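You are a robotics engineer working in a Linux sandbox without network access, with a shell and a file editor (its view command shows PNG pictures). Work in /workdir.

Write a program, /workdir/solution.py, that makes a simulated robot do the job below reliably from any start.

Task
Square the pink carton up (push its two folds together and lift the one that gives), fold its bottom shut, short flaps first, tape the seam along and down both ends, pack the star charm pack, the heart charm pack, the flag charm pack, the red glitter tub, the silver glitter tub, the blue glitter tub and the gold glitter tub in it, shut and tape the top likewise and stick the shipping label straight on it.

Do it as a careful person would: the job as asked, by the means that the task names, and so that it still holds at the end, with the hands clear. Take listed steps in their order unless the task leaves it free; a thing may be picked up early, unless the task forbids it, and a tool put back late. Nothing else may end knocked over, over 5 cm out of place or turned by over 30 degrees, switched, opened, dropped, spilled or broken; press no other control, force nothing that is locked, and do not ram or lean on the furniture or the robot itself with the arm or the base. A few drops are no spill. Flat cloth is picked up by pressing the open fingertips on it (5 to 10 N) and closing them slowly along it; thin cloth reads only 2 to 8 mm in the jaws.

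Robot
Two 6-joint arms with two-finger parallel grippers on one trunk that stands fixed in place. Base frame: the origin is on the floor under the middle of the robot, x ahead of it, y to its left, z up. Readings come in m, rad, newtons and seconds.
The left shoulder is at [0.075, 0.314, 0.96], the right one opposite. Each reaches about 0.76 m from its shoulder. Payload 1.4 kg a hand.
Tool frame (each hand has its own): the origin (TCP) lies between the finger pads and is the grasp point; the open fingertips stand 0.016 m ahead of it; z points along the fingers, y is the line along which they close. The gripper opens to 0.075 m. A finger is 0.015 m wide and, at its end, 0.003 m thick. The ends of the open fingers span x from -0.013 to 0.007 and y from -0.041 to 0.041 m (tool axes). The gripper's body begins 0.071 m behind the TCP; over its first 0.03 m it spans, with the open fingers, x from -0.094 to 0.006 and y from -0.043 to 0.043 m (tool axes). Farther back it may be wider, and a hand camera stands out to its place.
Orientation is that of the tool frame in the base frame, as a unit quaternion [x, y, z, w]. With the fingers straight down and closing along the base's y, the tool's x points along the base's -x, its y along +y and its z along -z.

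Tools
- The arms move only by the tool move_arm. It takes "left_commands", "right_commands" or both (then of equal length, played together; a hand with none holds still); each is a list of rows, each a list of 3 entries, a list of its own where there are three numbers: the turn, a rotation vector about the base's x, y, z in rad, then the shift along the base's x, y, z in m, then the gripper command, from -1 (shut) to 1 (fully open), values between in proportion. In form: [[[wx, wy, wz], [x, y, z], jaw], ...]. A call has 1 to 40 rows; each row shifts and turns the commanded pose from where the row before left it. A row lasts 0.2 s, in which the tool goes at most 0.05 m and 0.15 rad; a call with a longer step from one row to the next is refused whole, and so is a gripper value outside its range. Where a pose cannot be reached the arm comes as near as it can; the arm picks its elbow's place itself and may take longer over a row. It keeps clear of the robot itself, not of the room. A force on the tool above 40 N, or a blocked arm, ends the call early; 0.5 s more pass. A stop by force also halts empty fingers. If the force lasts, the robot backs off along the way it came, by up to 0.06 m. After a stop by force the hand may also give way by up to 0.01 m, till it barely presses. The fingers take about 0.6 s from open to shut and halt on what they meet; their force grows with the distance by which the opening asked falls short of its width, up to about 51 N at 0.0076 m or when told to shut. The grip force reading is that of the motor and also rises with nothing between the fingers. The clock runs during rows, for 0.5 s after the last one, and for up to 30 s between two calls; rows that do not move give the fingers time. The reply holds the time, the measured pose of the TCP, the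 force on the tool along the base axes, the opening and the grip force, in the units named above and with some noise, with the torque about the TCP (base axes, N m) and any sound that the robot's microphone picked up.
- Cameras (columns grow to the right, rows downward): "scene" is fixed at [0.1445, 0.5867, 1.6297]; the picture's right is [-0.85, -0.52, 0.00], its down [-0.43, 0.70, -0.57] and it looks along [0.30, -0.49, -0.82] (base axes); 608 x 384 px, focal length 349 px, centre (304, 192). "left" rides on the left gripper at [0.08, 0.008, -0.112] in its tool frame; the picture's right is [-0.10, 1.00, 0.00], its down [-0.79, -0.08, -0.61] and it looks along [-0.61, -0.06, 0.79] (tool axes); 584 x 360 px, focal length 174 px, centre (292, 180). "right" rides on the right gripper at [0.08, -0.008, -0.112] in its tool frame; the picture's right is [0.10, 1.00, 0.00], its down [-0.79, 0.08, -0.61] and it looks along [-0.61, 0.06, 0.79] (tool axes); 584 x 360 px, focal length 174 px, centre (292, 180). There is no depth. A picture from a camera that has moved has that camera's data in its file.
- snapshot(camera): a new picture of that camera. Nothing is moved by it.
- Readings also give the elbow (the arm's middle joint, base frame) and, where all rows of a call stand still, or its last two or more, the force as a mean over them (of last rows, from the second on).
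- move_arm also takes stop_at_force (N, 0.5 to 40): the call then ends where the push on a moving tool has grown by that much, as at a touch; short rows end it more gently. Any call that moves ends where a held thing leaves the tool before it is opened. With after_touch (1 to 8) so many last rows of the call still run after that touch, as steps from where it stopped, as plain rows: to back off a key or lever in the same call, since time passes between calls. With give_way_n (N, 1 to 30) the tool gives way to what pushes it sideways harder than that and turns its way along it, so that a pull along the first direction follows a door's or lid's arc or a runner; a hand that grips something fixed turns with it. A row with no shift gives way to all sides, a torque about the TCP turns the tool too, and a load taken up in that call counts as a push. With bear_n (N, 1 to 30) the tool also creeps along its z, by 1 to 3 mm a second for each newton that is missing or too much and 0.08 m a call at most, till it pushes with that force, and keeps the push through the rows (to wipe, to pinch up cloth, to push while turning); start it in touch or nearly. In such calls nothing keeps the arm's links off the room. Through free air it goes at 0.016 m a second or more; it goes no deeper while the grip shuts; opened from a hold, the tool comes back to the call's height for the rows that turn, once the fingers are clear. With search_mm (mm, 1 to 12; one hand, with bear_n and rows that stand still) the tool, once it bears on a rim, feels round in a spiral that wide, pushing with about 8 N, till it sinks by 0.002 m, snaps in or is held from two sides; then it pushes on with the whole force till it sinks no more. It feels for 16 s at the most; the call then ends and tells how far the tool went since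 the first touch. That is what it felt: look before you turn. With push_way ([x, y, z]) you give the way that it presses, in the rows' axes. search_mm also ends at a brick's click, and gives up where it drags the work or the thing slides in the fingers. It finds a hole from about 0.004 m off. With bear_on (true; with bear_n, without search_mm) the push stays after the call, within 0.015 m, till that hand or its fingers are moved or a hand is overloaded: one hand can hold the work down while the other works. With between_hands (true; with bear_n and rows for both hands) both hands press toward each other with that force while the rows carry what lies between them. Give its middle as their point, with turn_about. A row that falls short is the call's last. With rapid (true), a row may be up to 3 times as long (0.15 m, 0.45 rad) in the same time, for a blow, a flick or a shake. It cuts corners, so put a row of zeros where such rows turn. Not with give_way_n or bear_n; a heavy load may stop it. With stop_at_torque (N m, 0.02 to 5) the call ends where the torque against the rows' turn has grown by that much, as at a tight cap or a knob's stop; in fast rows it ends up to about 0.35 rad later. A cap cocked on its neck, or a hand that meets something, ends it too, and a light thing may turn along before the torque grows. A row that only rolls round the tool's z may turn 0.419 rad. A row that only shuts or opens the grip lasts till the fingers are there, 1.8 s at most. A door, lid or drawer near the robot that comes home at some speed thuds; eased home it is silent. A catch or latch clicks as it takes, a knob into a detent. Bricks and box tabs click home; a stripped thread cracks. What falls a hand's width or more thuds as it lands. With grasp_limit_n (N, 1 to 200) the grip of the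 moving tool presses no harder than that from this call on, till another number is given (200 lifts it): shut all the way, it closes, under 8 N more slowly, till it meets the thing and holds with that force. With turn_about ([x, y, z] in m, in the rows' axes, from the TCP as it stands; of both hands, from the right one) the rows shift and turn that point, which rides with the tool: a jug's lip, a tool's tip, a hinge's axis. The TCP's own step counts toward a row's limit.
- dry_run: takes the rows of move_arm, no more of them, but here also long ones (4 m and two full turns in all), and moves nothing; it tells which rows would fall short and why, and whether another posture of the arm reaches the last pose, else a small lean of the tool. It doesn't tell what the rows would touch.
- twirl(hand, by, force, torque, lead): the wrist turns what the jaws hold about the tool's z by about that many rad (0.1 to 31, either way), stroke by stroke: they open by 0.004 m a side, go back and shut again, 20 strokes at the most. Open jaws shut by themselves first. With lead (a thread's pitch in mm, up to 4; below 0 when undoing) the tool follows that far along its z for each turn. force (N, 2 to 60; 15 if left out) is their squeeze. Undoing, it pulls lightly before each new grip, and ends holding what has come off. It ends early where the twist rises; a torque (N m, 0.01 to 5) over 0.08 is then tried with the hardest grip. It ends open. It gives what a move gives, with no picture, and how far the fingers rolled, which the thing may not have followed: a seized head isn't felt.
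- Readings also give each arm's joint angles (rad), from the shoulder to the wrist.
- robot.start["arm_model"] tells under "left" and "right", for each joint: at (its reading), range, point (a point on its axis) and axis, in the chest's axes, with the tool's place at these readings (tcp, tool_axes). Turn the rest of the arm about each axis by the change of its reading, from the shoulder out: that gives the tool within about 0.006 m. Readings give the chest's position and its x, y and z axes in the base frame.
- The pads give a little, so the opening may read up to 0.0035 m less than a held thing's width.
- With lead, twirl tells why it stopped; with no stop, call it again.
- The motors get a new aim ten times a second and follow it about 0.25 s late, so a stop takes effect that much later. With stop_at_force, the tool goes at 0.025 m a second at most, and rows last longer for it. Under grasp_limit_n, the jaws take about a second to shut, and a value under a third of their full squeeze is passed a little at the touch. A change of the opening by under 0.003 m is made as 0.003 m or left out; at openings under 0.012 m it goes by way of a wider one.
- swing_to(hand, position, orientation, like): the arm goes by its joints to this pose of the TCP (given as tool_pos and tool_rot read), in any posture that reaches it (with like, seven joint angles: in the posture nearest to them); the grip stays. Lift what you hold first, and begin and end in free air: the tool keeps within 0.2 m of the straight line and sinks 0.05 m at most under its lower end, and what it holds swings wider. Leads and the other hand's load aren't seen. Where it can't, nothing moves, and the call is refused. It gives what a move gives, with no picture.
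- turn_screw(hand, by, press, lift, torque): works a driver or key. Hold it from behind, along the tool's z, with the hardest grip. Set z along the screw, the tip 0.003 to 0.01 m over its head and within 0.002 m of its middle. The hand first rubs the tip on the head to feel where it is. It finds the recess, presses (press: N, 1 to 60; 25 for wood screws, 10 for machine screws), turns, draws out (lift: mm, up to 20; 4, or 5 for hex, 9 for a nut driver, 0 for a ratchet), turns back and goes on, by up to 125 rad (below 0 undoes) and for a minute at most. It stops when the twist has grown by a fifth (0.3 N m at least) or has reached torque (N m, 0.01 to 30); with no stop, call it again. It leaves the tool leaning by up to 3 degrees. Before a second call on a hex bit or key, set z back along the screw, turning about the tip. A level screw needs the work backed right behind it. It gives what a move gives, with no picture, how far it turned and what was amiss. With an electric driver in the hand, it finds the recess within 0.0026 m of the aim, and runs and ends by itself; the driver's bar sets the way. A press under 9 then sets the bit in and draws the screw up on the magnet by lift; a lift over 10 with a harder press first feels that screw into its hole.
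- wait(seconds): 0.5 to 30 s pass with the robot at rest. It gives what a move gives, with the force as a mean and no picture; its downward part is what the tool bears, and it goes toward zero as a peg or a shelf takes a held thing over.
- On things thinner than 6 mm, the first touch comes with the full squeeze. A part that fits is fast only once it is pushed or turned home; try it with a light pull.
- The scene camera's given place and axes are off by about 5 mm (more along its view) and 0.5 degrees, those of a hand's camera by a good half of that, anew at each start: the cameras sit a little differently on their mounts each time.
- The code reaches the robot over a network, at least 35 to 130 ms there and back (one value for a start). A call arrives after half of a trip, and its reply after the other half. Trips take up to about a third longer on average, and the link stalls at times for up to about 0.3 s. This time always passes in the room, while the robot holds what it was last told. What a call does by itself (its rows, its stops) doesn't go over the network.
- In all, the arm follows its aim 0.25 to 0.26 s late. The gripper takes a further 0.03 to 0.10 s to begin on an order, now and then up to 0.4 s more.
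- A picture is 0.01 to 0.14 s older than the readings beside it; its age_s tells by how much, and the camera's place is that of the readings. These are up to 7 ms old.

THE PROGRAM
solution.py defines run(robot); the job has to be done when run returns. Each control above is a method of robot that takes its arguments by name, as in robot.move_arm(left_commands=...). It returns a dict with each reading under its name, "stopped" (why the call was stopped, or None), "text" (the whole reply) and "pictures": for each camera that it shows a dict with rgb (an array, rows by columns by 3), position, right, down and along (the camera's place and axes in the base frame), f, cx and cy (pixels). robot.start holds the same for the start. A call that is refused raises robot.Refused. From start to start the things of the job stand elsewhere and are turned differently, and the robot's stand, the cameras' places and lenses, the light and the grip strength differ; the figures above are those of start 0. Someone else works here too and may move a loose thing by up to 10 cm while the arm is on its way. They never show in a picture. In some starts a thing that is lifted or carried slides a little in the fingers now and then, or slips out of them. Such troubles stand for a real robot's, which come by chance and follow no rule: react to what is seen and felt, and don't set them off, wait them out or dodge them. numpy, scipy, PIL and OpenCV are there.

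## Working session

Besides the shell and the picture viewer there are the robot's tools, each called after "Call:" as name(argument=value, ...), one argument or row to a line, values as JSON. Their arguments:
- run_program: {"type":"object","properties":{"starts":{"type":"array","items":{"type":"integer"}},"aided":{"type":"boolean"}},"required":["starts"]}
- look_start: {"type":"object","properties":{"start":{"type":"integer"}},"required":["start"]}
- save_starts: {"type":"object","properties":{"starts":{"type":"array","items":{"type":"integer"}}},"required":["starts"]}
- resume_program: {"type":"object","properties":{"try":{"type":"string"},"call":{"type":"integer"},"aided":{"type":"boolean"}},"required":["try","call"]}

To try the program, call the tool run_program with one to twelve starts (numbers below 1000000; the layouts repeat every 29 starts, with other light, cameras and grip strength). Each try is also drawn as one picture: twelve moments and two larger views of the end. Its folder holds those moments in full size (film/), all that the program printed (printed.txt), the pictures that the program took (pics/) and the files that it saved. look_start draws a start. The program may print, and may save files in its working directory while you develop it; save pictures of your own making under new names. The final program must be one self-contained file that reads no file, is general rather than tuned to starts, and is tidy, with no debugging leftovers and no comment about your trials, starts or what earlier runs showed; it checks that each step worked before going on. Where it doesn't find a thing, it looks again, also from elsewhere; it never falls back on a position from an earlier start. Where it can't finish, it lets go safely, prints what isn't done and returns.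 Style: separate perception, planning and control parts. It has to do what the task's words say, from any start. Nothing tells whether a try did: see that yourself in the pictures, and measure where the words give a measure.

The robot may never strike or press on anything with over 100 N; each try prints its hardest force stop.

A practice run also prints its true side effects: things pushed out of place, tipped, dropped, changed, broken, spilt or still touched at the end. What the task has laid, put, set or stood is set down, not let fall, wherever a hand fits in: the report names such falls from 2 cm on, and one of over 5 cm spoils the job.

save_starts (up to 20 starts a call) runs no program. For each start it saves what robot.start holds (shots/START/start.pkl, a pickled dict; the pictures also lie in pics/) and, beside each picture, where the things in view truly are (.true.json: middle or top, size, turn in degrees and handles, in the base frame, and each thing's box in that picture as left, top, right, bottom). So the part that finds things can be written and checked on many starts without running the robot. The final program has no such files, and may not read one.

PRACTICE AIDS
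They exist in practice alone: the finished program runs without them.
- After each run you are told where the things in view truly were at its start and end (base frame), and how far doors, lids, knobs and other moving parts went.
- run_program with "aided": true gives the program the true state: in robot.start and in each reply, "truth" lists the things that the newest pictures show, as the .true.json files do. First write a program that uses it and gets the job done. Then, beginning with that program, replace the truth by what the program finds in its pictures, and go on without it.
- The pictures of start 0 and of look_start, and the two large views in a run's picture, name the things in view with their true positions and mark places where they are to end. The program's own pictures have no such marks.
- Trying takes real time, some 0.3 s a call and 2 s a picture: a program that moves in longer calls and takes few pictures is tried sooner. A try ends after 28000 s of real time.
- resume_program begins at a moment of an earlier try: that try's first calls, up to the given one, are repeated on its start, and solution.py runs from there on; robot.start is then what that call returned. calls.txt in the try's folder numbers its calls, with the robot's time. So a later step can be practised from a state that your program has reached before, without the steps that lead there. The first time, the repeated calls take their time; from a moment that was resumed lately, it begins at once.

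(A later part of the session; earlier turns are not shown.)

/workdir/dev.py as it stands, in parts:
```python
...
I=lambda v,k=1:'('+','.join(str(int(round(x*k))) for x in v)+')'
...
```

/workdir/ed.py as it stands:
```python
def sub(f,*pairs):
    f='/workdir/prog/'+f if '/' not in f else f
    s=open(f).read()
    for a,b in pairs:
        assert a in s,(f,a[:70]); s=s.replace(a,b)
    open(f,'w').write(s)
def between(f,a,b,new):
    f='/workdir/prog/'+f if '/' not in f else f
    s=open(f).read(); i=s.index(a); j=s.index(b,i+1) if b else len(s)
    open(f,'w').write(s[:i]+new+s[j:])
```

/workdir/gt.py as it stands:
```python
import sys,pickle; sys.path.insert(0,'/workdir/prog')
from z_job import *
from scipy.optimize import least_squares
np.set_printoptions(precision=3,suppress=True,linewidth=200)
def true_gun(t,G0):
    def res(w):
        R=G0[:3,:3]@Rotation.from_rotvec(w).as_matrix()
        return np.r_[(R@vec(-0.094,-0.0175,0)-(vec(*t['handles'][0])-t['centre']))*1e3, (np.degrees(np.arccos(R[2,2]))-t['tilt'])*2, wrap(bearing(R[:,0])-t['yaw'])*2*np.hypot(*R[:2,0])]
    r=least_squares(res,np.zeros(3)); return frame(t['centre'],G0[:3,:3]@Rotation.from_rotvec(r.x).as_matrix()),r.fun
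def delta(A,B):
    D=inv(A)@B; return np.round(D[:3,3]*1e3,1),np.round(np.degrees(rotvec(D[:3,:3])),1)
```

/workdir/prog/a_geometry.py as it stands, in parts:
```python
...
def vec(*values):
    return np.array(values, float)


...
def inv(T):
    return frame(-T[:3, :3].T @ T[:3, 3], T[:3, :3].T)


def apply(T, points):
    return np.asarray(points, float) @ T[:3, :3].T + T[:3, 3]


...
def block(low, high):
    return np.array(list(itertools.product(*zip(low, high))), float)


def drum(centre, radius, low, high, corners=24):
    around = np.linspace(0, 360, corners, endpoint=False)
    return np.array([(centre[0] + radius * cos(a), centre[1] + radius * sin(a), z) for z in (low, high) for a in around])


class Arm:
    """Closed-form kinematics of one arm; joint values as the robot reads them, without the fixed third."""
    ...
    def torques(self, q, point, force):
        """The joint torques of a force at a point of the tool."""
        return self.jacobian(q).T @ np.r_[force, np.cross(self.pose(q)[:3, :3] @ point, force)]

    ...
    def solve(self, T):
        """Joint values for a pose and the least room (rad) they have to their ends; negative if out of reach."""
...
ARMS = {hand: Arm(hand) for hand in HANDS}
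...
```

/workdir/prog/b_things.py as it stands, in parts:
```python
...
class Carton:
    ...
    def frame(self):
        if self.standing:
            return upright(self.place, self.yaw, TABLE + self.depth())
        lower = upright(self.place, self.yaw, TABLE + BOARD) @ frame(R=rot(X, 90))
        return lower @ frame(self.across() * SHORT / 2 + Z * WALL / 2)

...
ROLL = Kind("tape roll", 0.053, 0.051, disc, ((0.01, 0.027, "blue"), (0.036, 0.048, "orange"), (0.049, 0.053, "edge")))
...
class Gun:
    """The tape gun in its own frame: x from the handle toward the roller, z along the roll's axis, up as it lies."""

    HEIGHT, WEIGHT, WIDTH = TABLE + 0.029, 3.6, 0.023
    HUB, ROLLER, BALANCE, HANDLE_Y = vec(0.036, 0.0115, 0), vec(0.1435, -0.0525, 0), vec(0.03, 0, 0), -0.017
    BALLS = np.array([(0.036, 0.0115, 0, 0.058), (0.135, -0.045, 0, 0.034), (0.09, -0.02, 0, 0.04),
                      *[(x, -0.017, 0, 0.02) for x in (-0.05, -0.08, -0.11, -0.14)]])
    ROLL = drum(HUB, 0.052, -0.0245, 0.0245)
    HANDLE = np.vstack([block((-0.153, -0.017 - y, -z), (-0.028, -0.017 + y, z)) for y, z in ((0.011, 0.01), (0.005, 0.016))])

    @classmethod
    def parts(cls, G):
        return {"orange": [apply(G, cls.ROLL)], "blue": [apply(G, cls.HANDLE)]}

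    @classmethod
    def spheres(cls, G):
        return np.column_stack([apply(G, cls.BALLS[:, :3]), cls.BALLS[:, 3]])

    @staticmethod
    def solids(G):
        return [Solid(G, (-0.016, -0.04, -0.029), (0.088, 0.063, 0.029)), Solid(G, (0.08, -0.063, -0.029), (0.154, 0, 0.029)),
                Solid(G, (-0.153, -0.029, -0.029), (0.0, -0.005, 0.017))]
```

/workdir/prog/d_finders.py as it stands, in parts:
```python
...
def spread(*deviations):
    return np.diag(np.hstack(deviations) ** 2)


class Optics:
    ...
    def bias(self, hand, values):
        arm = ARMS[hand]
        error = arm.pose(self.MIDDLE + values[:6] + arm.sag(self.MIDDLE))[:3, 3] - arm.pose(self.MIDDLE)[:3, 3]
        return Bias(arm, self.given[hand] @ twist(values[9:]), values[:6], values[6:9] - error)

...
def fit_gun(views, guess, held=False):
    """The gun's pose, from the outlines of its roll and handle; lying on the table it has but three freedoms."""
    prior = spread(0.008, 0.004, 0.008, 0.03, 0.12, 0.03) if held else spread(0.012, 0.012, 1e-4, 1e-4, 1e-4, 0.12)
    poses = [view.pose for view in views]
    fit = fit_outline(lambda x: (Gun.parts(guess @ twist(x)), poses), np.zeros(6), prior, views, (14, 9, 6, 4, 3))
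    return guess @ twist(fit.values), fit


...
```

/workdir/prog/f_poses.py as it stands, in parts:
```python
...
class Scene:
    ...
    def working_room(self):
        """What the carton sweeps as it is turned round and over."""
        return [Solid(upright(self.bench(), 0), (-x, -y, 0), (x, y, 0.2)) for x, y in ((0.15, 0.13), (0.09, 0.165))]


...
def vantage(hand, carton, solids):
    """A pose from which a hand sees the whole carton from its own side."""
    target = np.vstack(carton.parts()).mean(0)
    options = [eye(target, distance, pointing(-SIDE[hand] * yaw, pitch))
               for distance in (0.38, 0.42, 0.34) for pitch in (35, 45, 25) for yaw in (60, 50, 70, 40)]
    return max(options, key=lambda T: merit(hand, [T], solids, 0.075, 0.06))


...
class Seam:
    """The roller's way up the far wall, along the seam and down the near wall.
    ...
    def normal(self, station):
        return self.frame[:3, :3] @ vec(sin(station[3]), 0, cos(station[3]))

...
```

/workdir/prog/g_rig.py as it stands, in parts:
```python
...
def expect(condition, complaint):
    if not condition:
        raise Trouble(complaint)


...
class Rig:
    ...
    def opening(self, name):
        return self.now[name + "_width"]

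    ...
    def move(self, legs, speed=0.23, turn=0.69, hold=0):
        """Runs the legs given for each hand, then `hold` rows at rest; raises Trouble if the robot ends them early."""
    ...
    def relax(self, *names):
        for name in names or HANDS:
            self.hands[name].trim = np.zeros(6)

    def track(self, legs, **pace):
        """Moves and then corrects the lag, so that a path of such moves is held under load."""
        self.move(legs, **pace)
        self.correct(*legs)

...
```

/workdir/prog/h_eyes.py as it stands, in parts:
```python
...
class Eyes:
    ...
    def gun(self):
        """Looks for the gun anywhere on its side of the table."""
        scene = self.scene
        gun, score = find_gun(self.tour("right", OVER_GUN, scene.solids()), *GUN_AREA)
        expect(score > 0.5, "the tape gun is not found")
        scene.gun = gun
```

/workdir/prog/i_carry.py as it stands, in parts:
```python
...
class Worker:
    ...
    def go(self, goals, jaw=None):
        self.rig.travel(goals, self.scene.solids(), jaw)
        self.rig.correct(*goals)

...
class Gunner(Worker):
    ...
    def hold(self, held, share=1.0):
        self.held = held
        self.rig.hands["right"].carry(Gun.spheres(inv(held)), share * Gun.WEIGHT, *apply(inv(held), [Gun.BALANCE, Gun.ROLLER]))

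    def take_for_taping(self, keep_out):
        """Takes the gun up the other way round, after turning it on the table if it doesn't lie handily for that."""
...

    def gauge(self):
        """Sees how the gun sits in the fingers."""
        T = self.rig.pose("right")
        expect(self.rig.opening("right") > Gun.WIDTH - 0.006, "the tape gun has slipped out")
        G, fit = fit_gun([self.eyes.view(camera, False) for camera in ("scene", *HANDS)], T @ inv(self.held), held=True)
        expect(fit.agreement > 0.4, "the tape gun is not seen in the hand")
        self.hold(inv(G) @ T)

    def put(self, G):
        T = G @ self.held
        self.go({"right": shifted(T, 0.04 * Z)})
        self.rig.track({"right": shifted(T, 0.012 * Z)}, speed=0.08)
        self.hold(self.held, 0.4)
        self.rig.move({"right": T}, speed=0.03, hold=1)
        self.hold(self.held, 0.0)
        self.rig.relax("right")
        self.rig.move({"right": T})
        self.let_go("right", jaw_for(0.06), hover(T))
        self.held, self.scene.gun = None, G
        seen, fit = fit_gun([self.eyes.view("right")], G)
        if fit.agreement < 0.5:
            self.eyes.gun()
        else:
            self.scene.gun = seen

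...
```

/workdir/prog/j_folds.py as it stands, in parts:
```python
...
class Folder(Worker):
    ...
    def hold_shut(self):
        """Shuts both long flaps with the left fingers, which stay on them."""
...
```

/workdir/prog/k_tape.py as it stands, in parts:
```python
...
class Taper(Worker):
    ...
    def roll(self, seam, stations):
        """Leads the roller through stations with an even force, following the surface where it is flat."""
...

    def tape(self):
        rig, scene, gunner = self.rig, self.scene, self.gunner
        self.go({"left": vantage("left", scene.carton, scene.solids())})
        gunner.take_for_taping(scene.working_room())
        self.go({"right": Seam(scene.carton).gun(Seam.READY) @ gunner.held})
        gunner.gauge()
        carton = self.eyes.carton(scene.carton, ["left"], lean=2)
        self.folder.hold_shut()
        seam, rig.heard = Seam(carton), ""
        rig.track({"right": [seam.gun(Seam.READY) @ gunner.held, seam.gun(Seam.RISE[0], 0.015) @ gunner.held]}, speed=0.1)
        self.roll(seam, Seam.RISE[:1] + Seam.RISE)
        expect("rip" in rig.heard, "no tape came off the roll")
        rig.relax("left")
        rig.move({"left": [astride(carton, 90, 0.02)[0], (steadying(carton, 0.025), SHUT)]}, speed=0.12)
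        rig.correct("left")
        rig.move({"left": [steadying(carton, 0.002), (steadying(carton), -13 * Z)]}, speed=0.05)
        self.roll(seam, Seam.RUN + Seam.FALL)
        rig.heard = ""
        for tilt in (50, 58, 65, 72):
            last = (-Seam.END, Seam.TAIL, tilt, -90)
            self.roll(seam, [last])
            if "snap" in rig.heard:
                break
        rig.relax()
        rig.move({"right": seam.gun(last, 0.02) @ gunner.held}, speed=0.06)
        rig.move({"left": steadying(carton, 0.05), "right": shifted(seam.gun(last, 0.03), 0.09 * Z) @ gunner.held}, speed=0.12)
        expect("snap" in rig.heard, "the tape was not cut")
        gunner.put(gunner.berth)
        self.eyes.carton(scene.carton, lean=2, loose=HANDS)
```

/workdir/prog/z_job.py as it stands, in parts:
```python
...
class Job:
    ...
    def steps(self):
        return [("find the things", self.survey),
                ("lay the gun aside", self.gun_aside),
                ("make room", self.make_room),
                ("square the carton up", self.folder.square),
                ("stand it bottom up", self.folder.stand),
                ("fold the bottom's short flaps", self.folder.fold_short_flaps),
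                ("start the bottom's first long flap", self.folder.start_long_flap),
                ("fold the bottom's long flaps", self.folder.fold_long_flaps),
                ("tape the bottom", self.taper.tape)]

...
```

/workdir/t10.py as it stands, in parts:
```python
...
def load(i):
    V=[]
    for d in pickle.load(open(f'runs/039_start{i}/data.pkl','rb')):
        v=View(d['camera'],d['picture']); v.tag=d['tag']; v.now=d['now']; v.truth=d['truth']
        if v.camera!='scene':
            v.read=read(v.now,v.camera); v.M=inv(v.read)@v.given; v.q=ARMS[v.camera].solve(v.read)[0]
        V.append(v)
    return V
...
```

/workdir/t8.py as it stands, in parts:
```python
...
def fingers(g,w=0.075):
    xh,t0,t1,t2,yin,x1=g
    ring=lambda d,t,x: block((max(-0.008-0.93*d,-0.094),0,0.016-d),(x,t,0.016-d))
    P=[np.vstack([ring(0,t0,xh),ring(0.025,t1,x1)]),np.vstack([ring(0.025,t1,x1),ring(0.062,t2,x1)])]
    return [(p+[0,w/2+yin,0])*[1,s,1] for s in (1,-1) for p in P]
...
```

View /workdir/v/a.png

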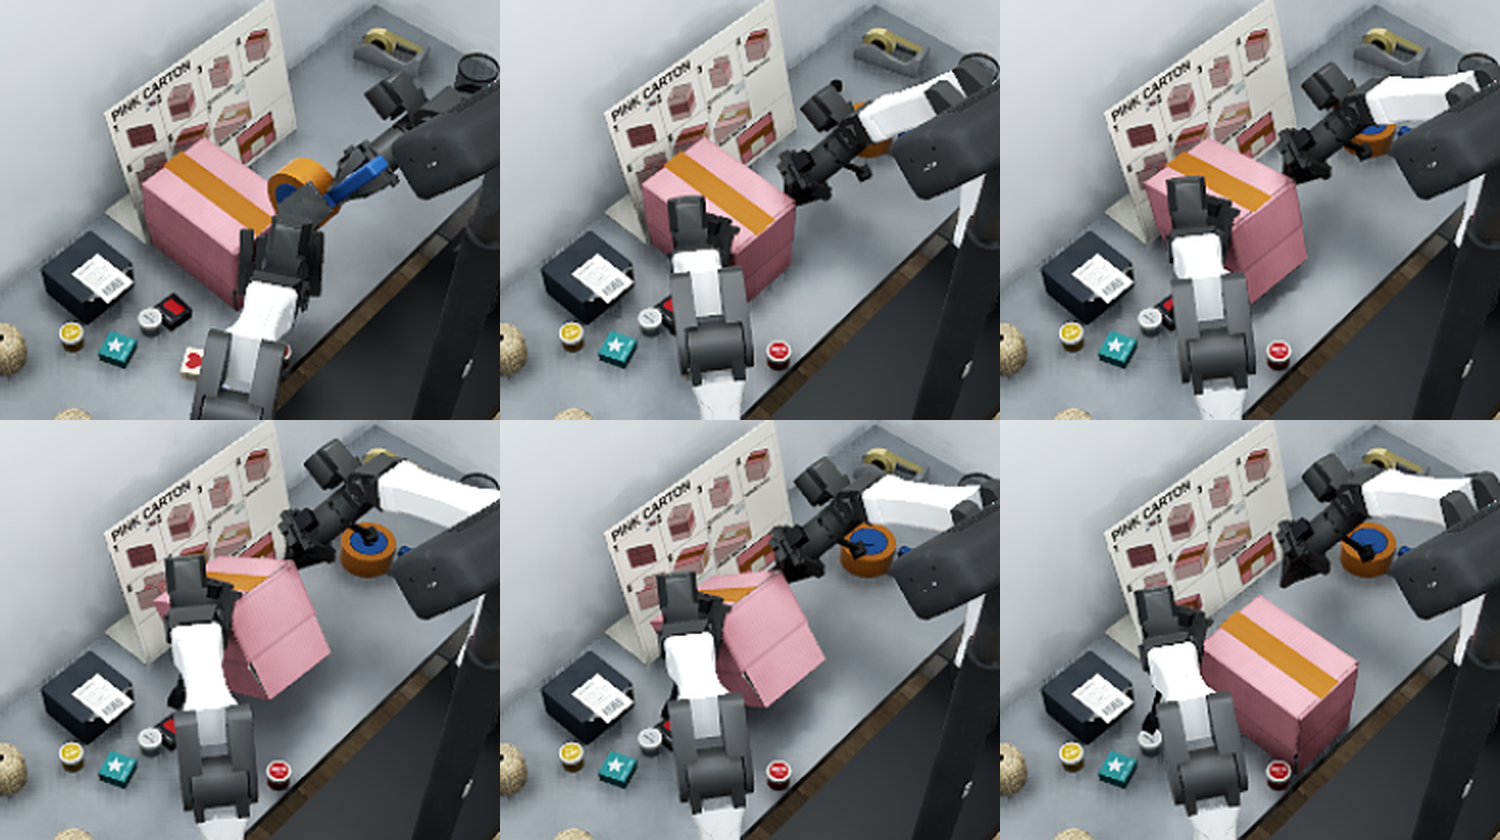

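```bash
cd /workdir && cat > /tmp/e.py <<'E'
from ed import *
sub('prog/b_things.py',("vec(0.036, 0.0115, 0), vec(0.1435","vec(0.038, 0.01, 0), vec(0.1435"),
("    ROLL = drum(HUB, 0.052, -0.0245, 0.0245)\n","    ROLL, CORE = drum(HUB, 0.054, -0.027, 0.023), drum(HUB, 0.0365, 0.0225, 0.023)\n"),
("block((-0.153, -0.017 - y, -z), (-0.028,","block((-0.152, -0.017 - y, -z), (-0.024,"),
('"blue": [apply(G, cls.HANDLE)]}','"blue": [apply(G, cls.CORE), apply(G, cls.HANDLE)]}'))
sub('prog/d_finders.py',("spread(0.008, 0.004, 0.008, 0.03, 0.12, 0.03) if held","spread(0.008, 0.003, 0.008, 0.015, 0.08, 0.015) if held"))
between('prog/i_carry.py','    def gauge(self):','    def put(self, G):','''    def gauge(self):
        """Sees how the gun sits in the fingers."""
        expect(self.rig.opening("right") > Gun.WIDTH - 0.006, "the tape gun has slipped out")
        view = self.eyes.view("right")
        T = view.pose @ inv(self.rig.hands["right"].bias.mount)
        G, fit = fit_gun([view], T @ inv(self.held), held=True)
        expect(fit.agreement > 0.4, "the tape gun is not seen in the hand")
        self.hold(inv(G) @ T)

''')
between('prog/k_tape.py','    def tape(self):','        rig.relax("left")','''    def prepare(self):
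        scene, gunner = self.scene, self.gunner
        self.go({"left": vantage("left", scene.carton, scene.solids())})
        gunner.take_for_taping(scene.working_room())
        self.go({"right": Seam(scene.carton).gun(Seam.READY) @ gunner.held})
        gunner.gauge()
        self.eyes.carton(scene.carton, ["left"], lean=2)
        self.folder.hold_shut()

    def tape(self):
        rig, scene, gunner = self.rig, self.scene, self.gunner
        carton = scene.carton
        seam, rig.heard = Seam(carton), ""
        rig.track({"right": [seam.gun(Seam.READY) @ gunner.held, seam.gun(Seam.RISE[0], 0.015) @ gunner.held]}, speed=0.1)
        rig.move({"left": -14 * Z})
        first = Seam.RISE[0]
        for force in (3, 5, 7, 9, 11):
            rig.move({"right": (seam.gun(first) @ gunner.held, -force * seam.normal(first))}, speed=0.03, hold=1)
            if "rip" in rig.heard:
                break
        self.FORCE = max(force - 2, 5)
        self.roll(seam, Seam.RISE)
        expect("rip" in rig.heard, "no tape came off the roll")
''')
sub('prog/z_job.py',('''                ("tape the bottom", self.taper.tape)]''','''                ("take the gun to tape the bottom", self.taper.prepare),
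                ("tape the bottom", self.taper.tape)]'''))
sub('dev.py',("""R{I(apply(inv(s.job.eyes.scene.carton.frame())@G,Gun.ROLLER),1e3)}\"""","""R{I(apply(inv(s.job.eyes.scene.carton.frame())@G,Gun.ROLLER),1e3)}\"
            import gt; Gt=gt.true_gun(g,G)[0]; t+=f" dG{I(gt.delta(G,Gt)[1])} Rt{I(apply(inv(s.job.eyes.scene.carton.frame())@Gt,Gun.ROLLER),1e3)}\""""))
E
python3 - < /tmp/e.py; python3 t30.py | tail -7; sed -n 45,104p prog/h_eyes.py; cat solution.py
```

```text
truth (array([-0.5, -0.6,  6.7]), array([-0.7, -2.4,  0.3])) [-0.117 -0.166 -0.104  0.114 -0.276]
[0, 1, 2] (array([ 0.6, -0.8,  4. ]), array([-0.5, -4.5,  0.3])) (array([ 1. , -0.2, -2.8]), array([ 0.2, -2. , -0.1])) 0.7 117
[0] (array([ 3.8, -1.8,  1.1]), array([-0.2, -3.7, -0.1])) (array([ 4.1, -1.1, -5.8]), array([ 0.5, -1.3, -0.4])) 0.64 27
[1] (array([ 2.1, -0. , -2.6]), array([ 0. ,  1.1, -0. ])) (array([ 2.2,  0.6, -9.4]), array([ 0.7,  3.5, -0.3])) 0.1 2
[2] (array([ 0.5, -0.3,  3.6]), array([-0.5, -5.1,  0.2])) (array([ 0.9,  0.3, -3.1]), array([ 0.2, -2.7, -0.1])) 0.71 81
[0, 2] (array([ 0.5, -0.7,  4.1]), array([-0.4, -4.3,  0.2])) (array([ 0.9, -0.2, -2.7]), array([ 0.3, -1.9, -0.1])) 0.74 115
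from truth (array([ 0.9, -0.3, -2.5]), array([ 0. , -1.9, -0.1])) 0.7108433734939759

    def carton(self, guess, hands=HANDS, lean=6.0, loose=()):
        """Looks at the carton with the fixed camera and from the given hands, which go to where they see it well.

        `loose` names the flaps whose angles are to be measured.
        """
        scene = self.scene
        scene.carton = guess
        self.rig.travel({hand: vantage(hand, guess, scene.solids()) for hand in hands}, scene.solids())
        views = [self.view(camera) for camera in ("scene", *hands)]
        doubts = [12 if side in loose else 2 for side in SIDES]
        carton, fit = fit_carton(views, guess, lean, doubts)
        if fit.agreement < 0.75:
            other = fit_carton(views, search_carton(views, guess, 0.12, 30), lean, doubts)
            carton, fit = max((carton, fit), other, key=lambda found: found[1].count)
        for again in (True, False):
            fitted, carton = carton, carton.folded(**{side: flap_angle(views, carton, side) for side in loose})
            if not again or max(abs(np.subtract(carton.flaps, fitted.flaps))) < 9:
                break
            carton, fit = fit_carton(views, carton, lean, 2)
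        expect(fit.agreement > 0.55, "the carton is not seen as it should be")
        scene.carton = carton
        return carton

    def carton_stayed(self, *hands):
        """Whether the carton is still where it was, as seen from where the hands are now."""
        before = self.scene.carton
        carton, fit = fit_carton([self.view(camera) for camera in ("scene", *hands)], before, 0, 3)
        return fit.agreement > 0.5 and np.linalg.norm(carton.place - before.place) < 0.012

    def goods(self, kinds):
        """Looks the table over for goods whose place is not known."""
        scene = self.scene
        for kind in kinds:
            scene.goods.pop(kind, None)
        self.rig.travel(REST, scene.solids())
        views = [self.view("scene")]
        for hand, poses in (("left", OVER_GOODS), ("right", [vantage("right", scene.carton, scene.solids())])):
            views += self.tour(hand, [T for T in poses if merit(hand, [T], scene.solids(), 0.075) > 0.5], scene.solids())
            for view in views:
                view.hide(scene.carton.parts(), margin=2)
            taken = [thing.place for thing in (scene.label, *scene.goods.values())]
            scene.goods.update(find_goods(views, [kind for kind in kinds if kind not in scene.goods], *GOODS_AREA, taken))
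            if all(kind in scene.goods for kind in kinds):
                return
        raise Trouble("not all the goods are found")

    def thing(self, hand, thing):
        """A thing as a hand above it sees it, or None if it isn't there."""
        taken = [other.place for other in self.scene.goods.values() if other.kind != thing.kind]
        seen, score = find_thing([self.view(hand)], thing.kind, thing.place - 0.02, thing.place + 0.02, taken)
        turn = wrap(seen.yaw - thing.yaw, thing.kind.symmetry) if thing.kind.symmetry else 0.0
        return replace(seen, yaw=thing.yaw + turn) if score > 0.6 else None

    def gun(self):
        """Looks for the gun anywhere on its side of the table."""
        scene = self.scene
        gun, score = find_gun(self.tour("right", OVER_GUN, scene.solids()), *GUN_AREA)
        expect(score > 0.5, "the tape gun is not found")
        scene.gun = gun
import sys; sys.path.insert(0,'/workdir')
from dev import *
def run(robot): Dev(robot,verbose=('tape',),peek=('tape',)).run()Traceback (most recent call last):
  File "<stdin>", line 43, in <module>
  File "/workdir/ed.py", line 3, in sub
    s=open(f).read()
      ~~~~^^^
FileNotFoundError: [Errno 2] No such file or directory: '/workdir/prog/dev.py'
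```

```bash
cd /workdir && cat ed.py; python3 - <<'E'
from ed import *
sub('./dev.py',("""R{I(apply(inv(s.job.eyes.scene.carton.frame())@G,Gun.ROLLER),1e3)}\"""","""R{I(apply(inv(s.job.eyes.scene.carton.frame())@G,Gun.ROLLER),1e3)}\"
            import gt; Gt=gt.true_gun(g,G)[0]; t+=f" dG{I(gt.delta(G,Gt)[1])} Rt{I(apply(inv(s.job.eyes.scene.carton.frame())@Gt,Gun.ROLLER),1e3)}\""""))
E
grep -n "gt\." dev.py | cut -c1-80; grep -n "take the gun" prog/z_job.py; python3 dry.py -f "take the gun" 10 2>&1 | tail -5
```

```text
def sub(f,*pairs):
    f='/workdir/prog/'+f if '/' not in f else f
    s=open(f).read()
    for a,b in pairs:
        assert a in s,(f,a[:70]); s=s.replace(a,b)
    open(f,'w').write(s)
def between(f,a,b,new):
    f='/workdir/prog/'+f if '/' not in f else f
    s=open(f).read(); i=s.index(a); j=s.index(b,i+1) if b else len(s)
    open(f,'w').write(s[:i]+new+s[j:])
60:            import gt; Gt=gt.true_gun(g,G)[0]; t+=f" dG{I(gt.delta(G,Gt)[1])}
26:                ("take the gun to tape the bottom", self.taper.prepare),
    ~~~~~~~~~~~~^^
  File "/workdir/prog/i_carry.py", line 161, in gauge
    T = view.pose @ inv(self.rig.hands["right"].bias.mount)
        ^^^^^^^^^
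AttributeError: 'NoneType' object has no attribute 'pose'
```

```bash
cd /workdir && cat dry.py
```

```text
"""kinematic dry run with oracle eyes: python3 dry.py [-f FIRST_STEP] [-l LAST] START.."""
import sys,os,pickle,time,traceback
sys.path.insert(0,'/workdir/prog')
from z_job import *
import z_job,h_eyes
np.set_printoptions(precision=3,suppress=True,linewidth=220)
W=pickle.load(open('/workdir/worlds.pkl','rb'))
MODS=[m for m in list(sys.modules.values()) if '/prog/' in (getattr(m,'__file__',None) or '')]
def soft(ok,why):
    if not ok and ('reach' in why or 'room' in why): raise Trouble(why)
for m in MODS:
    m.expect=soft; m.flap_angle=lambda v,c,s:c.angle(s); m.fit_gun=lambda v,g,**k:(g,Fit(0,0,1,99)); m.fit_carton=lambda v,g,*a:(g,Fit(0,0,1,99))
class Fake:
    class Refused(Exception): pass
    def __init__(s,n):
        s.start=pickle.load(open(f'/workdir/shots/{n%29}/start.pkl','rb')); s.now={k:v for k,v in s.start.items() if k!='pictures'}
        s.T={h:read_pose(s.now,h) for h in HANDS}; s.worst={}; s.job=None
    def note(s,key,v,more=''):
        if v<s.worst.get(key,(9,))[0]:
            f=[f for f in traceback.extract_stack() if '/prog/' in f.filename and f.name not in('move','play','track','travel','go','anchor')][-1]; s.worst[key]=(v,f'{f.name}:{f.lineno}{more and chr(47)+more}')
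    def put(s):
        B={}
        for h in HANDS:
            q,r=ARMS[h].solve(s.T[h]); s.note('room '+h[0],r)
            s.now[h+'_tool_pos']=s.T[h][:3,3].tolist(); s.now[h+'_tool_rot']=Rotation.from_matrix(s.T[h][:3,:3]).as_quat().tolist()
            H=s.job.rig.hands[h]; B[h]=spheres_at(h,H.bias.true(s.T[h],-H.effort(H.aim,NO_PUSH)/Arm.STIFFNESS),s.now[h+'_width'],H.load)
            sc=s.job.eyes.scene
            if sc:
                s.note('clutter',clearance(B[h],sc.clutter+STAND),f'{h[0]}{np.argmin([clearance(b[None],sc.clutter+STAND) for b in B[h]])}' if clearance(B[h],sc.clutter+STAND)<0.01 else '')
                others=sc.solids('table','carton')[len(STAND)+len(sc.clutter):]
                if others: s.note('things',clearance(B[h][[0,1,2,3,4,-1]],others))
        big=lambda b:b[b[:,3]>0.015]
        s.note('arms',clearance(big(B['left']),STAND[:0]+[Solid(frame(),(9,9,9),(10,10,10))],big(B['right'])))
    def move_arm(s,**k):
        n=max(map(len,k.values()))
        for i in range(n):
            for key,rows in k.items():
                h=key[:-9]; w,d,j=rows[i]; assert len(rows)==n and np.linalg.norm(d)<=0.05 and np.linalg.norm(w)<=0.15,(w,d)
                s.T[h]=frame(s.T[h][:3,3]+d,matrix(w)@s.T[h][:3,:3]); s.now[h+'_width']=(j+1)*0.0375
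            s.put()
        s.now['time']+=0.2*n+0.6; s.now['stopped']=None
        return dict(s.now)
    def swing_to(s,hand,position,orientation): s.T[hand]=frame(position,Rotation.from_quat(orientation).as_matrix()); s.put(); return dict(s.now)
    def wait(s,seconds): s.now['time']+=seconds; return dict(s.now)
def world(n):
    w=W[n]
    if isinstance(w,Scene): return copy.deepcopy(w)
    c,G,goods,front,S,label=w; return Scene(c,{g.kind:g for g in goods},G,label,front,S+feeder(label))
def oracle(job,n):
    e=job.eyes
    def survey():
        job.rig.travel(REST,UNSURVEYED,OPEN); e.scene=world(n); return e.scene
    z_job.Seam.feel=lambda *a:0
    e.survey=survey; e.view=lambda *c:None; e.thing=lambda h,t:t; e.goods=lambda k:None
    if hasattr(sys.modules['__main__'],'more'): more(job)
exec(open('/workdir/dry_more.py').read()) if os.path.exists('/workdir/dry_more.py') else None
if __name__=='__main__':
  a=sys.argv[1:]; first=last=None; every='-v' in a; a=[x for x in a if x!='-v']
  if '-l' in a: k=a.index('-l'); last=a[k+1]; del a[k:k+2]
  if '-f' in a: k=a.index('-f'); first=a[k+1]; del a[k:k+2]
  for n in (map(int,a) if a else W):
    r=Fake(n); job=r.job=Job(r); oracle(job,n); t0=time.time(); out=[]; on=not first
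    for words,step in job.steps():
        r.worst={}; on=on or first in words
        try: step()
        except Trouble as e: out.append(f'   TROUBLE {words}: {e} {[f"{f.name}:{f.lineno}" for f in traceback.extract_tb(e.__traceback__)][1:4]}'); break
        lim={'room l':0.1,'room r':0.1,'clutter':0.004,'things':0.0,'arms':0.012}
        bad=[f'{k} {v:.3f}@{w}' for k,(v,w) in r.worst.items() if v<lim[k] or every]
        if bad and on: out.append(f'   {words}: '+', '.join(bad))
        if last and last in words: break
    print(n,f"t={r.now['time']:.0f} cpu={time.time()-t0:.0f}",*out,sep='\n' if out else ' ')
```

Call:
resume_program(
  try="045_start10",
  call=293,
  aided=true,
)

```text
start 10: the program ran to its end; ended at 410 s after 71 calls; force stops 0; side effects: parcel front bottom is still touched; parcel gun is still touched; picture: runs/047_start10/film.png
truly, at the start (base frame, m): pink carton middle [0.525, -0.135, 0.742], turned -90.0 degrees; star charm pack middle [0.608, 0.064, 0.753], turned 97.0 degrees; pink carton inside top [0.48, -0.135, 0.818], turned -90.0 degrees; heart charm pack middle [0.48, 0.141, 0.753], turned 152.0 degrees; flag charm pack middle [0.499, 0.049, 0.753], turned 60.0 degrees; red glitter tub middle [0.576, 0.169, 0.758], turned -143.0 degrees; silver glitter tub middle [0.391, 0.151, 0.758], turned -126.0 degrees; blue glitter tub middle [0.662, 0.222, 0.758], turned -32.0 degrees; gold glitter tub middle [0.388, 0.042, 0.758], turned 94.0 degrees; shipping label middle [0.673, 0.12, 0.815], turned -90.0 degrees; pink carton left bottom flap middle [0.44, -0.1, 0.748], turned to 0.0 degrees (shut 90.0, open 0.0); pink carton front bottom flap middle [0.436, -0.135, 0.742], turned to 0.0 degrees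 (shut 90.0, open 0.0); pink carton back bottom flap middle [0.436, -0.285, 0.751], turned to 0.0 degrees (shut 90.0, open 0.0); ball of twine middle [0.5, 0.35, 0.775], turned 40.0 degrees; pink carton left wall middle [0.525, -0.1, 0.748], turned to 2.0 degrees (shut 90.0, open 0.0); pink carton right bottom flap middle [0.44, -0.32, 0.744], turned to -0.0 degrees (shut 90.0, open 0.0)
truly, at the end (base frame, m): pink carton middle [0.549, -0.074, 0.866], turned 148.0 degrees; star charm pack middle [0.608, 0.064, 0.753], turned 97.0 degrees; pink carton inside top [0.509, -0.139, 0.911], turned 148.0 degrees; heart charm pack middle [0.483, 0.187, 0.753], turned 153.0 degrees; flag charm pack middle [0.409, 0.246, 0.753], turned 60.0 degrees; red glitter tub middle [0.576, 0.169, 0.758], turned -143.0 degrees; silver glitter tub middle [0.391, 0.151, 0.758], turned -126.0 degrees; blue glitter tub middle [0.662, 0.222, 0.758], turned -32.0 degrees; gold glitter tub middle [0.542, 0.245, 0.758], turned 154.0 degrees; shipping label middle [0.673, 0.12, 0.815], turned -90.0 degrees; pink carton right bottom flap middle [0.443, -0.1, 0.913], turned to 90.0 degrees (shut 90.0, open 0.0); pink carton front bottom flap middle [0.529, -0.107, 0.917], turned to 90.3 degrees (shut 90.0, open 0.0); blue tape gun middle [0.342, -0.058, 1.041], turned -33.0 degrees; pink carton right wall middle [0.411, -0.079, 0.866], turned to 87.8 degrees (shut 90.0, open 0.0); pink carton back bottom flap middle [0.484, -0.169, 0.917], turned to 90.3 degrees (shut 90.0, open 0.0); pink carton left bottom flap middle [0.57, -0.176, 0.913], turned to 90.0 degrees (shut 90.0, open 0.0)
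truly, parts that move: pink carton left bottom flap turns from 90 (shut) to 0 (open) degrees: 0 at the start, 0 to 90 on the way, 90 at the end; pink carton front bottom flap turns from 90 (shut) to 0 (open) degrees: 0 at the start, 0 to 90.3 on the way, 90.3 at the end; pink carton back bottom flap turns from 90 (shut) to 0 (open) degrees: 0 at the start, 0 to 90.3 on the way, 90.3 at the end; pink carton left wall turns from 90 (shut) to 0 (open) degrees: 2 at the start, 2 to 87.8 on the way, 87.8 at the end; pink carton right bottom flap turns from 90 (shut) to 0 (open) degrees: -0 at the start, -0 to 90 on the way, 90 at the end; pink carton right wall turns from 90 (shut) to 0 (open) degrees: 87.8 at the start, 87.8 to 87.9 on the way, 87.8 at the end; pink carton back wall turns from 90 (shut) to 0 (open) degrees: 92.2 at the start, 92.1 to 92.2 on the way, 92.2 at the end; pink carton right top flap turns from 90 (shut) to 0 (open) degrees: 0 at the start, 0 to 0 on the way, 0 at the end
                                                                                                                                                                                                                                                                                                                                                                                                                                                                                                                                                                                                                                                                                                                                                                                                                                                                                                                                                                                                                                                                                                                                                                                                                                                                                                                                                                                                                                             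                                                                                                                                                                                                                                                                                                                                                                                                                                                                                                                                                                                                                                                                                                                                                                                                                                                                                                                                                                                                                                                                                                                                                     .
```

```bash
cd /workdir && cut -c1-150 runs/047_start10/printed.txt | sed 's/ y14[0-9] t90.*//' | tail -48
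```

```text
   gun [1] (425,-641,769) y26 d(-2,0,0)(0,0,0) a0.53 n78 err(-2,1,0) -0.2
[352] descend:23 r(377,-680,787) e(-3,2,0) F(-3,6,2) w60 | C(548,-75,866)
[354] descend:24 r(383,-680,770) e(0,0,2) F(-2,2,4) w60 | C(548,-75,866)
[355] descend:25 r(384,-682,763) e(1,-2,0) F(-4,2,4) w60 | C(548,-75,866)
[357] grip:28 r(384,-682,763) e(1,-2,0) F(-2,3,4) w22 | C(548,-75,866)
[358] take:141 r(384,-685,793) e(1,-5,-10) F(1,-2,-6) w22 G(-3,-2,0) R(321,-384,-121) dG(0,-3,0) Rt(322,-379,-115) | C(548,-75,866)
   gun [2] (655,-235,1068) y-51 d(4,0,3)(0,-5,0) a0.74 n82 err(2,0,-1) -12.6
   carton [3, 4] (504,-140) y-32 l1 f(55,43,88,87) a0.88 n162 err(-2,-1,1) -0.9 | C(548,-75,866)
[371] hold_shut:156 l(435,-97,983) e(-2,1,-5) F(6,-6,1) w75 G(0,0,-3) R(163,-15,-4) dG(-1,4,1) Rt(166,-7,-1) | C(548,-75,866)
[373] hold_shut:159 l(437,-97,968) e(0,1,-2) F(2,-4,2) w63 G(0,0,-2) R(163,-15,-4) dG(-1,4,1) Rt(166,-7,-2) | C(549,-74,866)
[374] hold_shut:159 l(437,-99,960) e(0,-1,2) F(-2,1,6) w50 G(1,0,-2) R(163,-15,-4) dG(0,4,1) Rt(164,-7,-2) | C(550,-74,866)
[375] hold_shut:159 l(438,-98,944) e(1,0,-2) F(2,-3,9) w41 G(1,0,-3) R(163,-15,-4) dG(0,4,1) Rt(164,-7,-2) | C(550,-74,866)
[376] hold_shut:159 l(437,-99,937) e(-1,-1,1) F(-2,3,9) w41 G(1,0,-3) R(163,-15,-4) dG(0,4,1) Rt(164,-7,-2) | C(550,-74,866)
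== 9 take the gun to tape the bottom: t=377.7 call 323
[379] tape:40 r(610,-204,1062) e(-3,-1,-9) F(8,-1,-2) w22 G(-3,2,-4) R(132,-8,-61) dG(-1,4,1) Rt(138,1,-58) | C(550,-74,866)
[380] tape:41 l(438,-98,934) e(0,0,-2) F(-4,4,11) w41 G(-1,3,-2) R(138,-3,-57) dG(1,4,0) Rt(142,5,-56) | C(550,-74,866)
[382] tape:44 r(601,-193,1074) e(2,2,2) F(9,-2,-3) w22 G(1,3,0) R(126,5,-49) dG(1,3,0) Rt(127,11,-49) | C(550,-74,866)
      ! {'heard': 'rip'}
[383] tape:44 r(602,-194,1075) e(3,1,4) F(2,-2,-7) w22 G(3,2,-1) R(128,5,-48) dG(-1,4,0) Rt(126,10,-47) | C(550,-73,867)
[384] roll:21 r(602,-194,1075) e(3,1,4) F(3,-2,-8) w22 G(3,2,-1) R(128,5,-48) dG(-1,4,0) Rt(126,10,-47) | C(549,-73,867)
      ! {'heard': 'rip'}
[386] roll:21 r(600,-191,1096) e(3,3,2) F(4,-2,-7) w22 G(4,2,0) R(128,8,-26) dG(1,4,-1) Rt(124,15,-26) | C(549,-73,867)
      ! {'heard': 'rip'}
[387] roll:21 r(593,-189,1118) e(2,1,2) F(4,-3,-6) w22 G(4,2,-1) R(127,6,-4) dG(2,4,-1) Rt(123,13,-3) | C(549,-73,867)
      ! {'heard': 'rip'}
[388] roll:21 r(585,-184,1127) e(0,2,-2) F(7,-2,-1) w22 G(4,2,-1) R(120,2,5) dG(1,4,-1) Rt(116,9,6) | C(550,-73,866)
[390] roll:21 r(568,-177,1128) e(0,-1,-4) F(7,0,2) w22 G(2,3,-2) R(107,-4,7) dG(-1,4,1) Rt(108,0,9) | C(550,-73,866)
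      ! {'heard': 'rip'}
[392] roll:21 r(541,-158,1127) e(2,-1,-1) F(5,-1,3) w22 G(2,4,-3) R(82,-1,8) dG(1,3,0) Rt(83,4,10) | C(550,-73,866)
      ! {'heard': 'rip'}
[393] roll:21 r(506,-138,1126) e(-1,0,-1) F(3,-1,3) w22 G(2,3,-3) R(46,0,8) dG(1,4,1) Rt(49,7,11) | C(550,-73,866)
[395] tape:51 l(504,-61,962) e(7,1,1) F(-5,4,-1) w0 G(2,3,-2) R(46,0,8) dG(2,4,1) Rt(49,6,11) | C(550,-73,866)
[397] tape:53 l(488,-61,932) e(-9,1,-4) F(-4,2,12) w0 G(3,2,-3) R(46,0,8) dG(1,4,0) Rt(46,6,11) | C(549,-74,866)
      ! {'heard': 'rip, rip'}
[399] roll:21 r(443,-98,1117) e(-1,1,0) F(3,-1,4) w22 G(3,2,-2) R(0,2,7) dG(0,4,0) Rt(0,9,10) | C(549,-74,866)
      ! {'heard': 'rip'}
[402] roll:21 r(378,-56,1099) e(-2,2,1) F(2,1,3) w22 G(3,1,-1) R(-41,3,8) dG(1,4,1) Rt(-41,11,10) | C(549,-74,866)
      ! {'heard': 'rip'}
[404] roll:21 r(331,-27,1082) e(0,1,1) F(1,-1,1) w22 G(3,1,-1) R(-73,2,8) dG(0,4,0) Rt(-75,8,10) | C(549,-74,866)
      ! {'heard': 'rip'}
[406] roll:21 r(299,-10,1075) e(-1,-1,1) F(1,0,2) w22 G(3,1,0) R(-101,-1,9) dG(1,4,1) Rt(-102,7,10) | C(549,-74,866)
[407] roll:21 r(287,-5,1069) e(3,-6,-2) F(0,-2,-1) w22 G(2,3,-2) R(-110,-10,7) dG(1,4,1) Rt(-108,-3,10) | C(549,-74,866)
[408] roll:21 r(290,-11,1058) e(7,-13,3) F(0,-1,0) w22 G(2,4,-2) R(-97,-20,4) dG(2,3,2) Rt(-92,-14,10) | C(549,-74,866)
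[409] roll:21 r(299,-17,1051) e(11,-16,13) F(-2,-1,2) w22 G(2,3,-5) R(-82,-21,2) dG(0,3,2) Rt(-77,-17,11) | C(549,-74,866)
TROUBLE tape the bottom : the roller lost the carton @ ['tape:54', 'roll:23', 'expect:18']
C(549,-74,866)
                                                                                                                                                      
```

View /workdir/runs/047_start10/film.png

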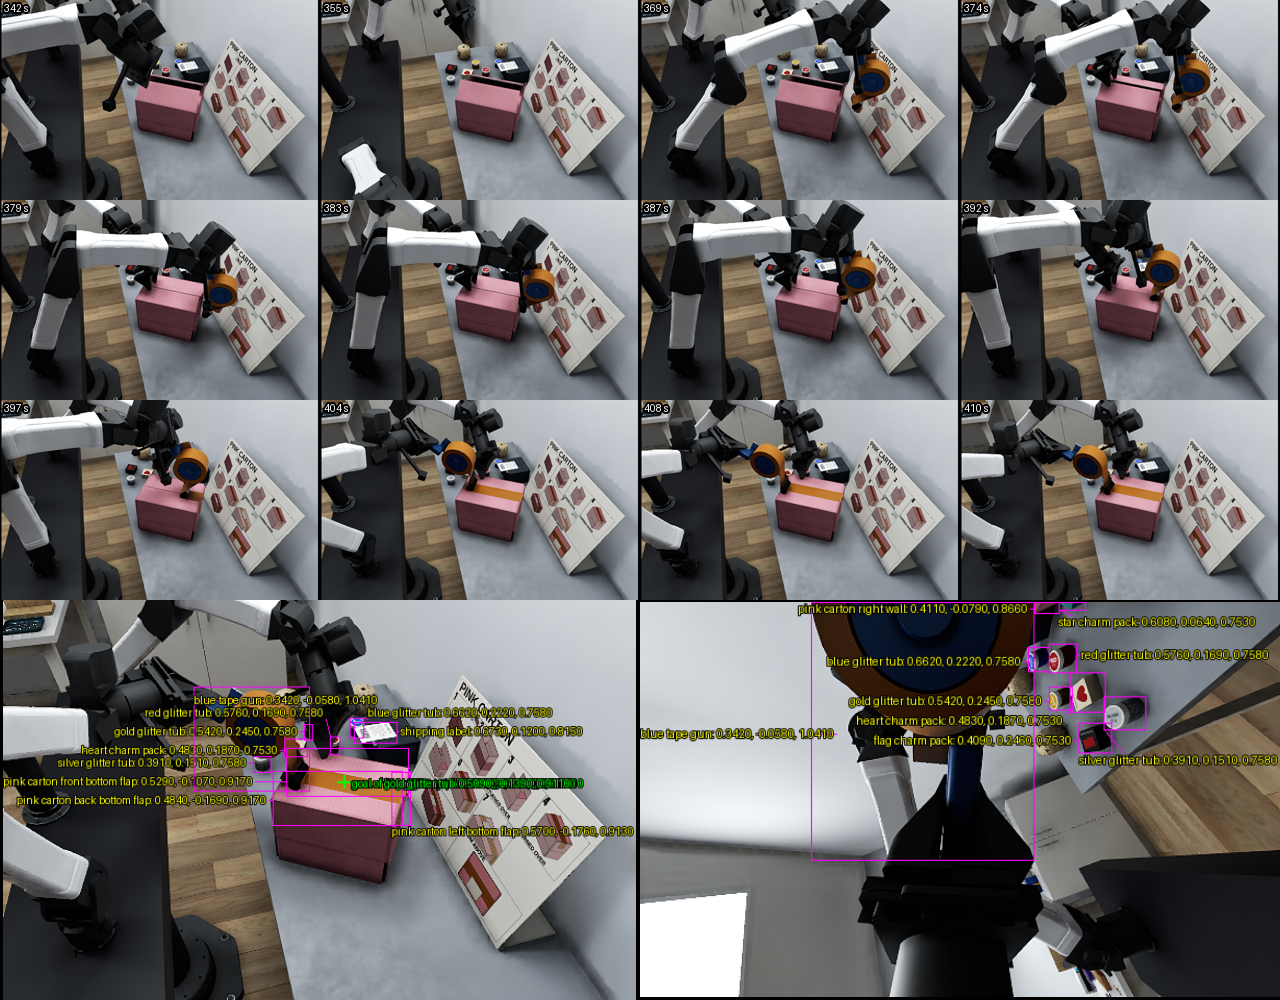

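```bash
cd /workdir && grep -n "STIFFNESS\|EFFORT\|FLEX" prog/a_geometry.py && cat > t34.py <<'E'
from gt import *
import glob
ck=pickle.load(open(sorted(glob.glob('runs/047_start10/ck_*'))[-1],'rb'))
c=ck['scene'].carton; held=ck['own']['gunner']['held']; s=Seam(c); arm=ARMS['right']; pt=apply(inv(held),Gun.ROLLER)
for st in (Seam.RISE[0],Seam.RISE[-1],Seam.RUN[-1],Seam.FALL[-1]):
    T=s.gun(st)@held; q=arm.solve(T)[0]; R=c.frame()[:3,:3]
    J=np.array([arm.torques(q,pt,R[:,k]) for k in range(3)])
    print(st); print(J@np.diag(1/Arm.STIFFNESS+Arm.FLEX)@J.T*1e3)
E
python3 t34.py
```

```text
131:    STIFFNESS = vec(320, 320, 320, 16, 14, 10.5)
132:    FLEX = vec(0, 0, 0, 0.009, 0.011, 0.018)
133:    EFFORT = vec(7, 7, 7, 2.2, 1.8, 0.8)
170:        return self.FLEX * self.torques(q, vec(-0.03, 0, -0.09), -9.5 * Z)
(0.12369999999999999, -0.052, 76, 90)
[[16.392  0.313  3.771]
 [ 0.313  5.716  3.205]
 [ 3.771  3.205  3.642]]
(0.04, 0.01185, 68, 0)
[[14.19   0.405  5.206]
 [ 0.405  6.576  4.013]
 [ 5.206  4.013  5.114]]
(-0.104, 0.01185, 36, 0)
[[ 6.272 -4.282  3.56 ]
 [-4.282  7.717  1.668]
 [ 3.56   1.668  6.31 ]]
(-0.12369999999999999, -0.052, 40, -90)
[[ 7.005 -4.326  3.509]
 [-4.326  7.765  2.034]
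 [ 3.509  2.034  5.799]]
```

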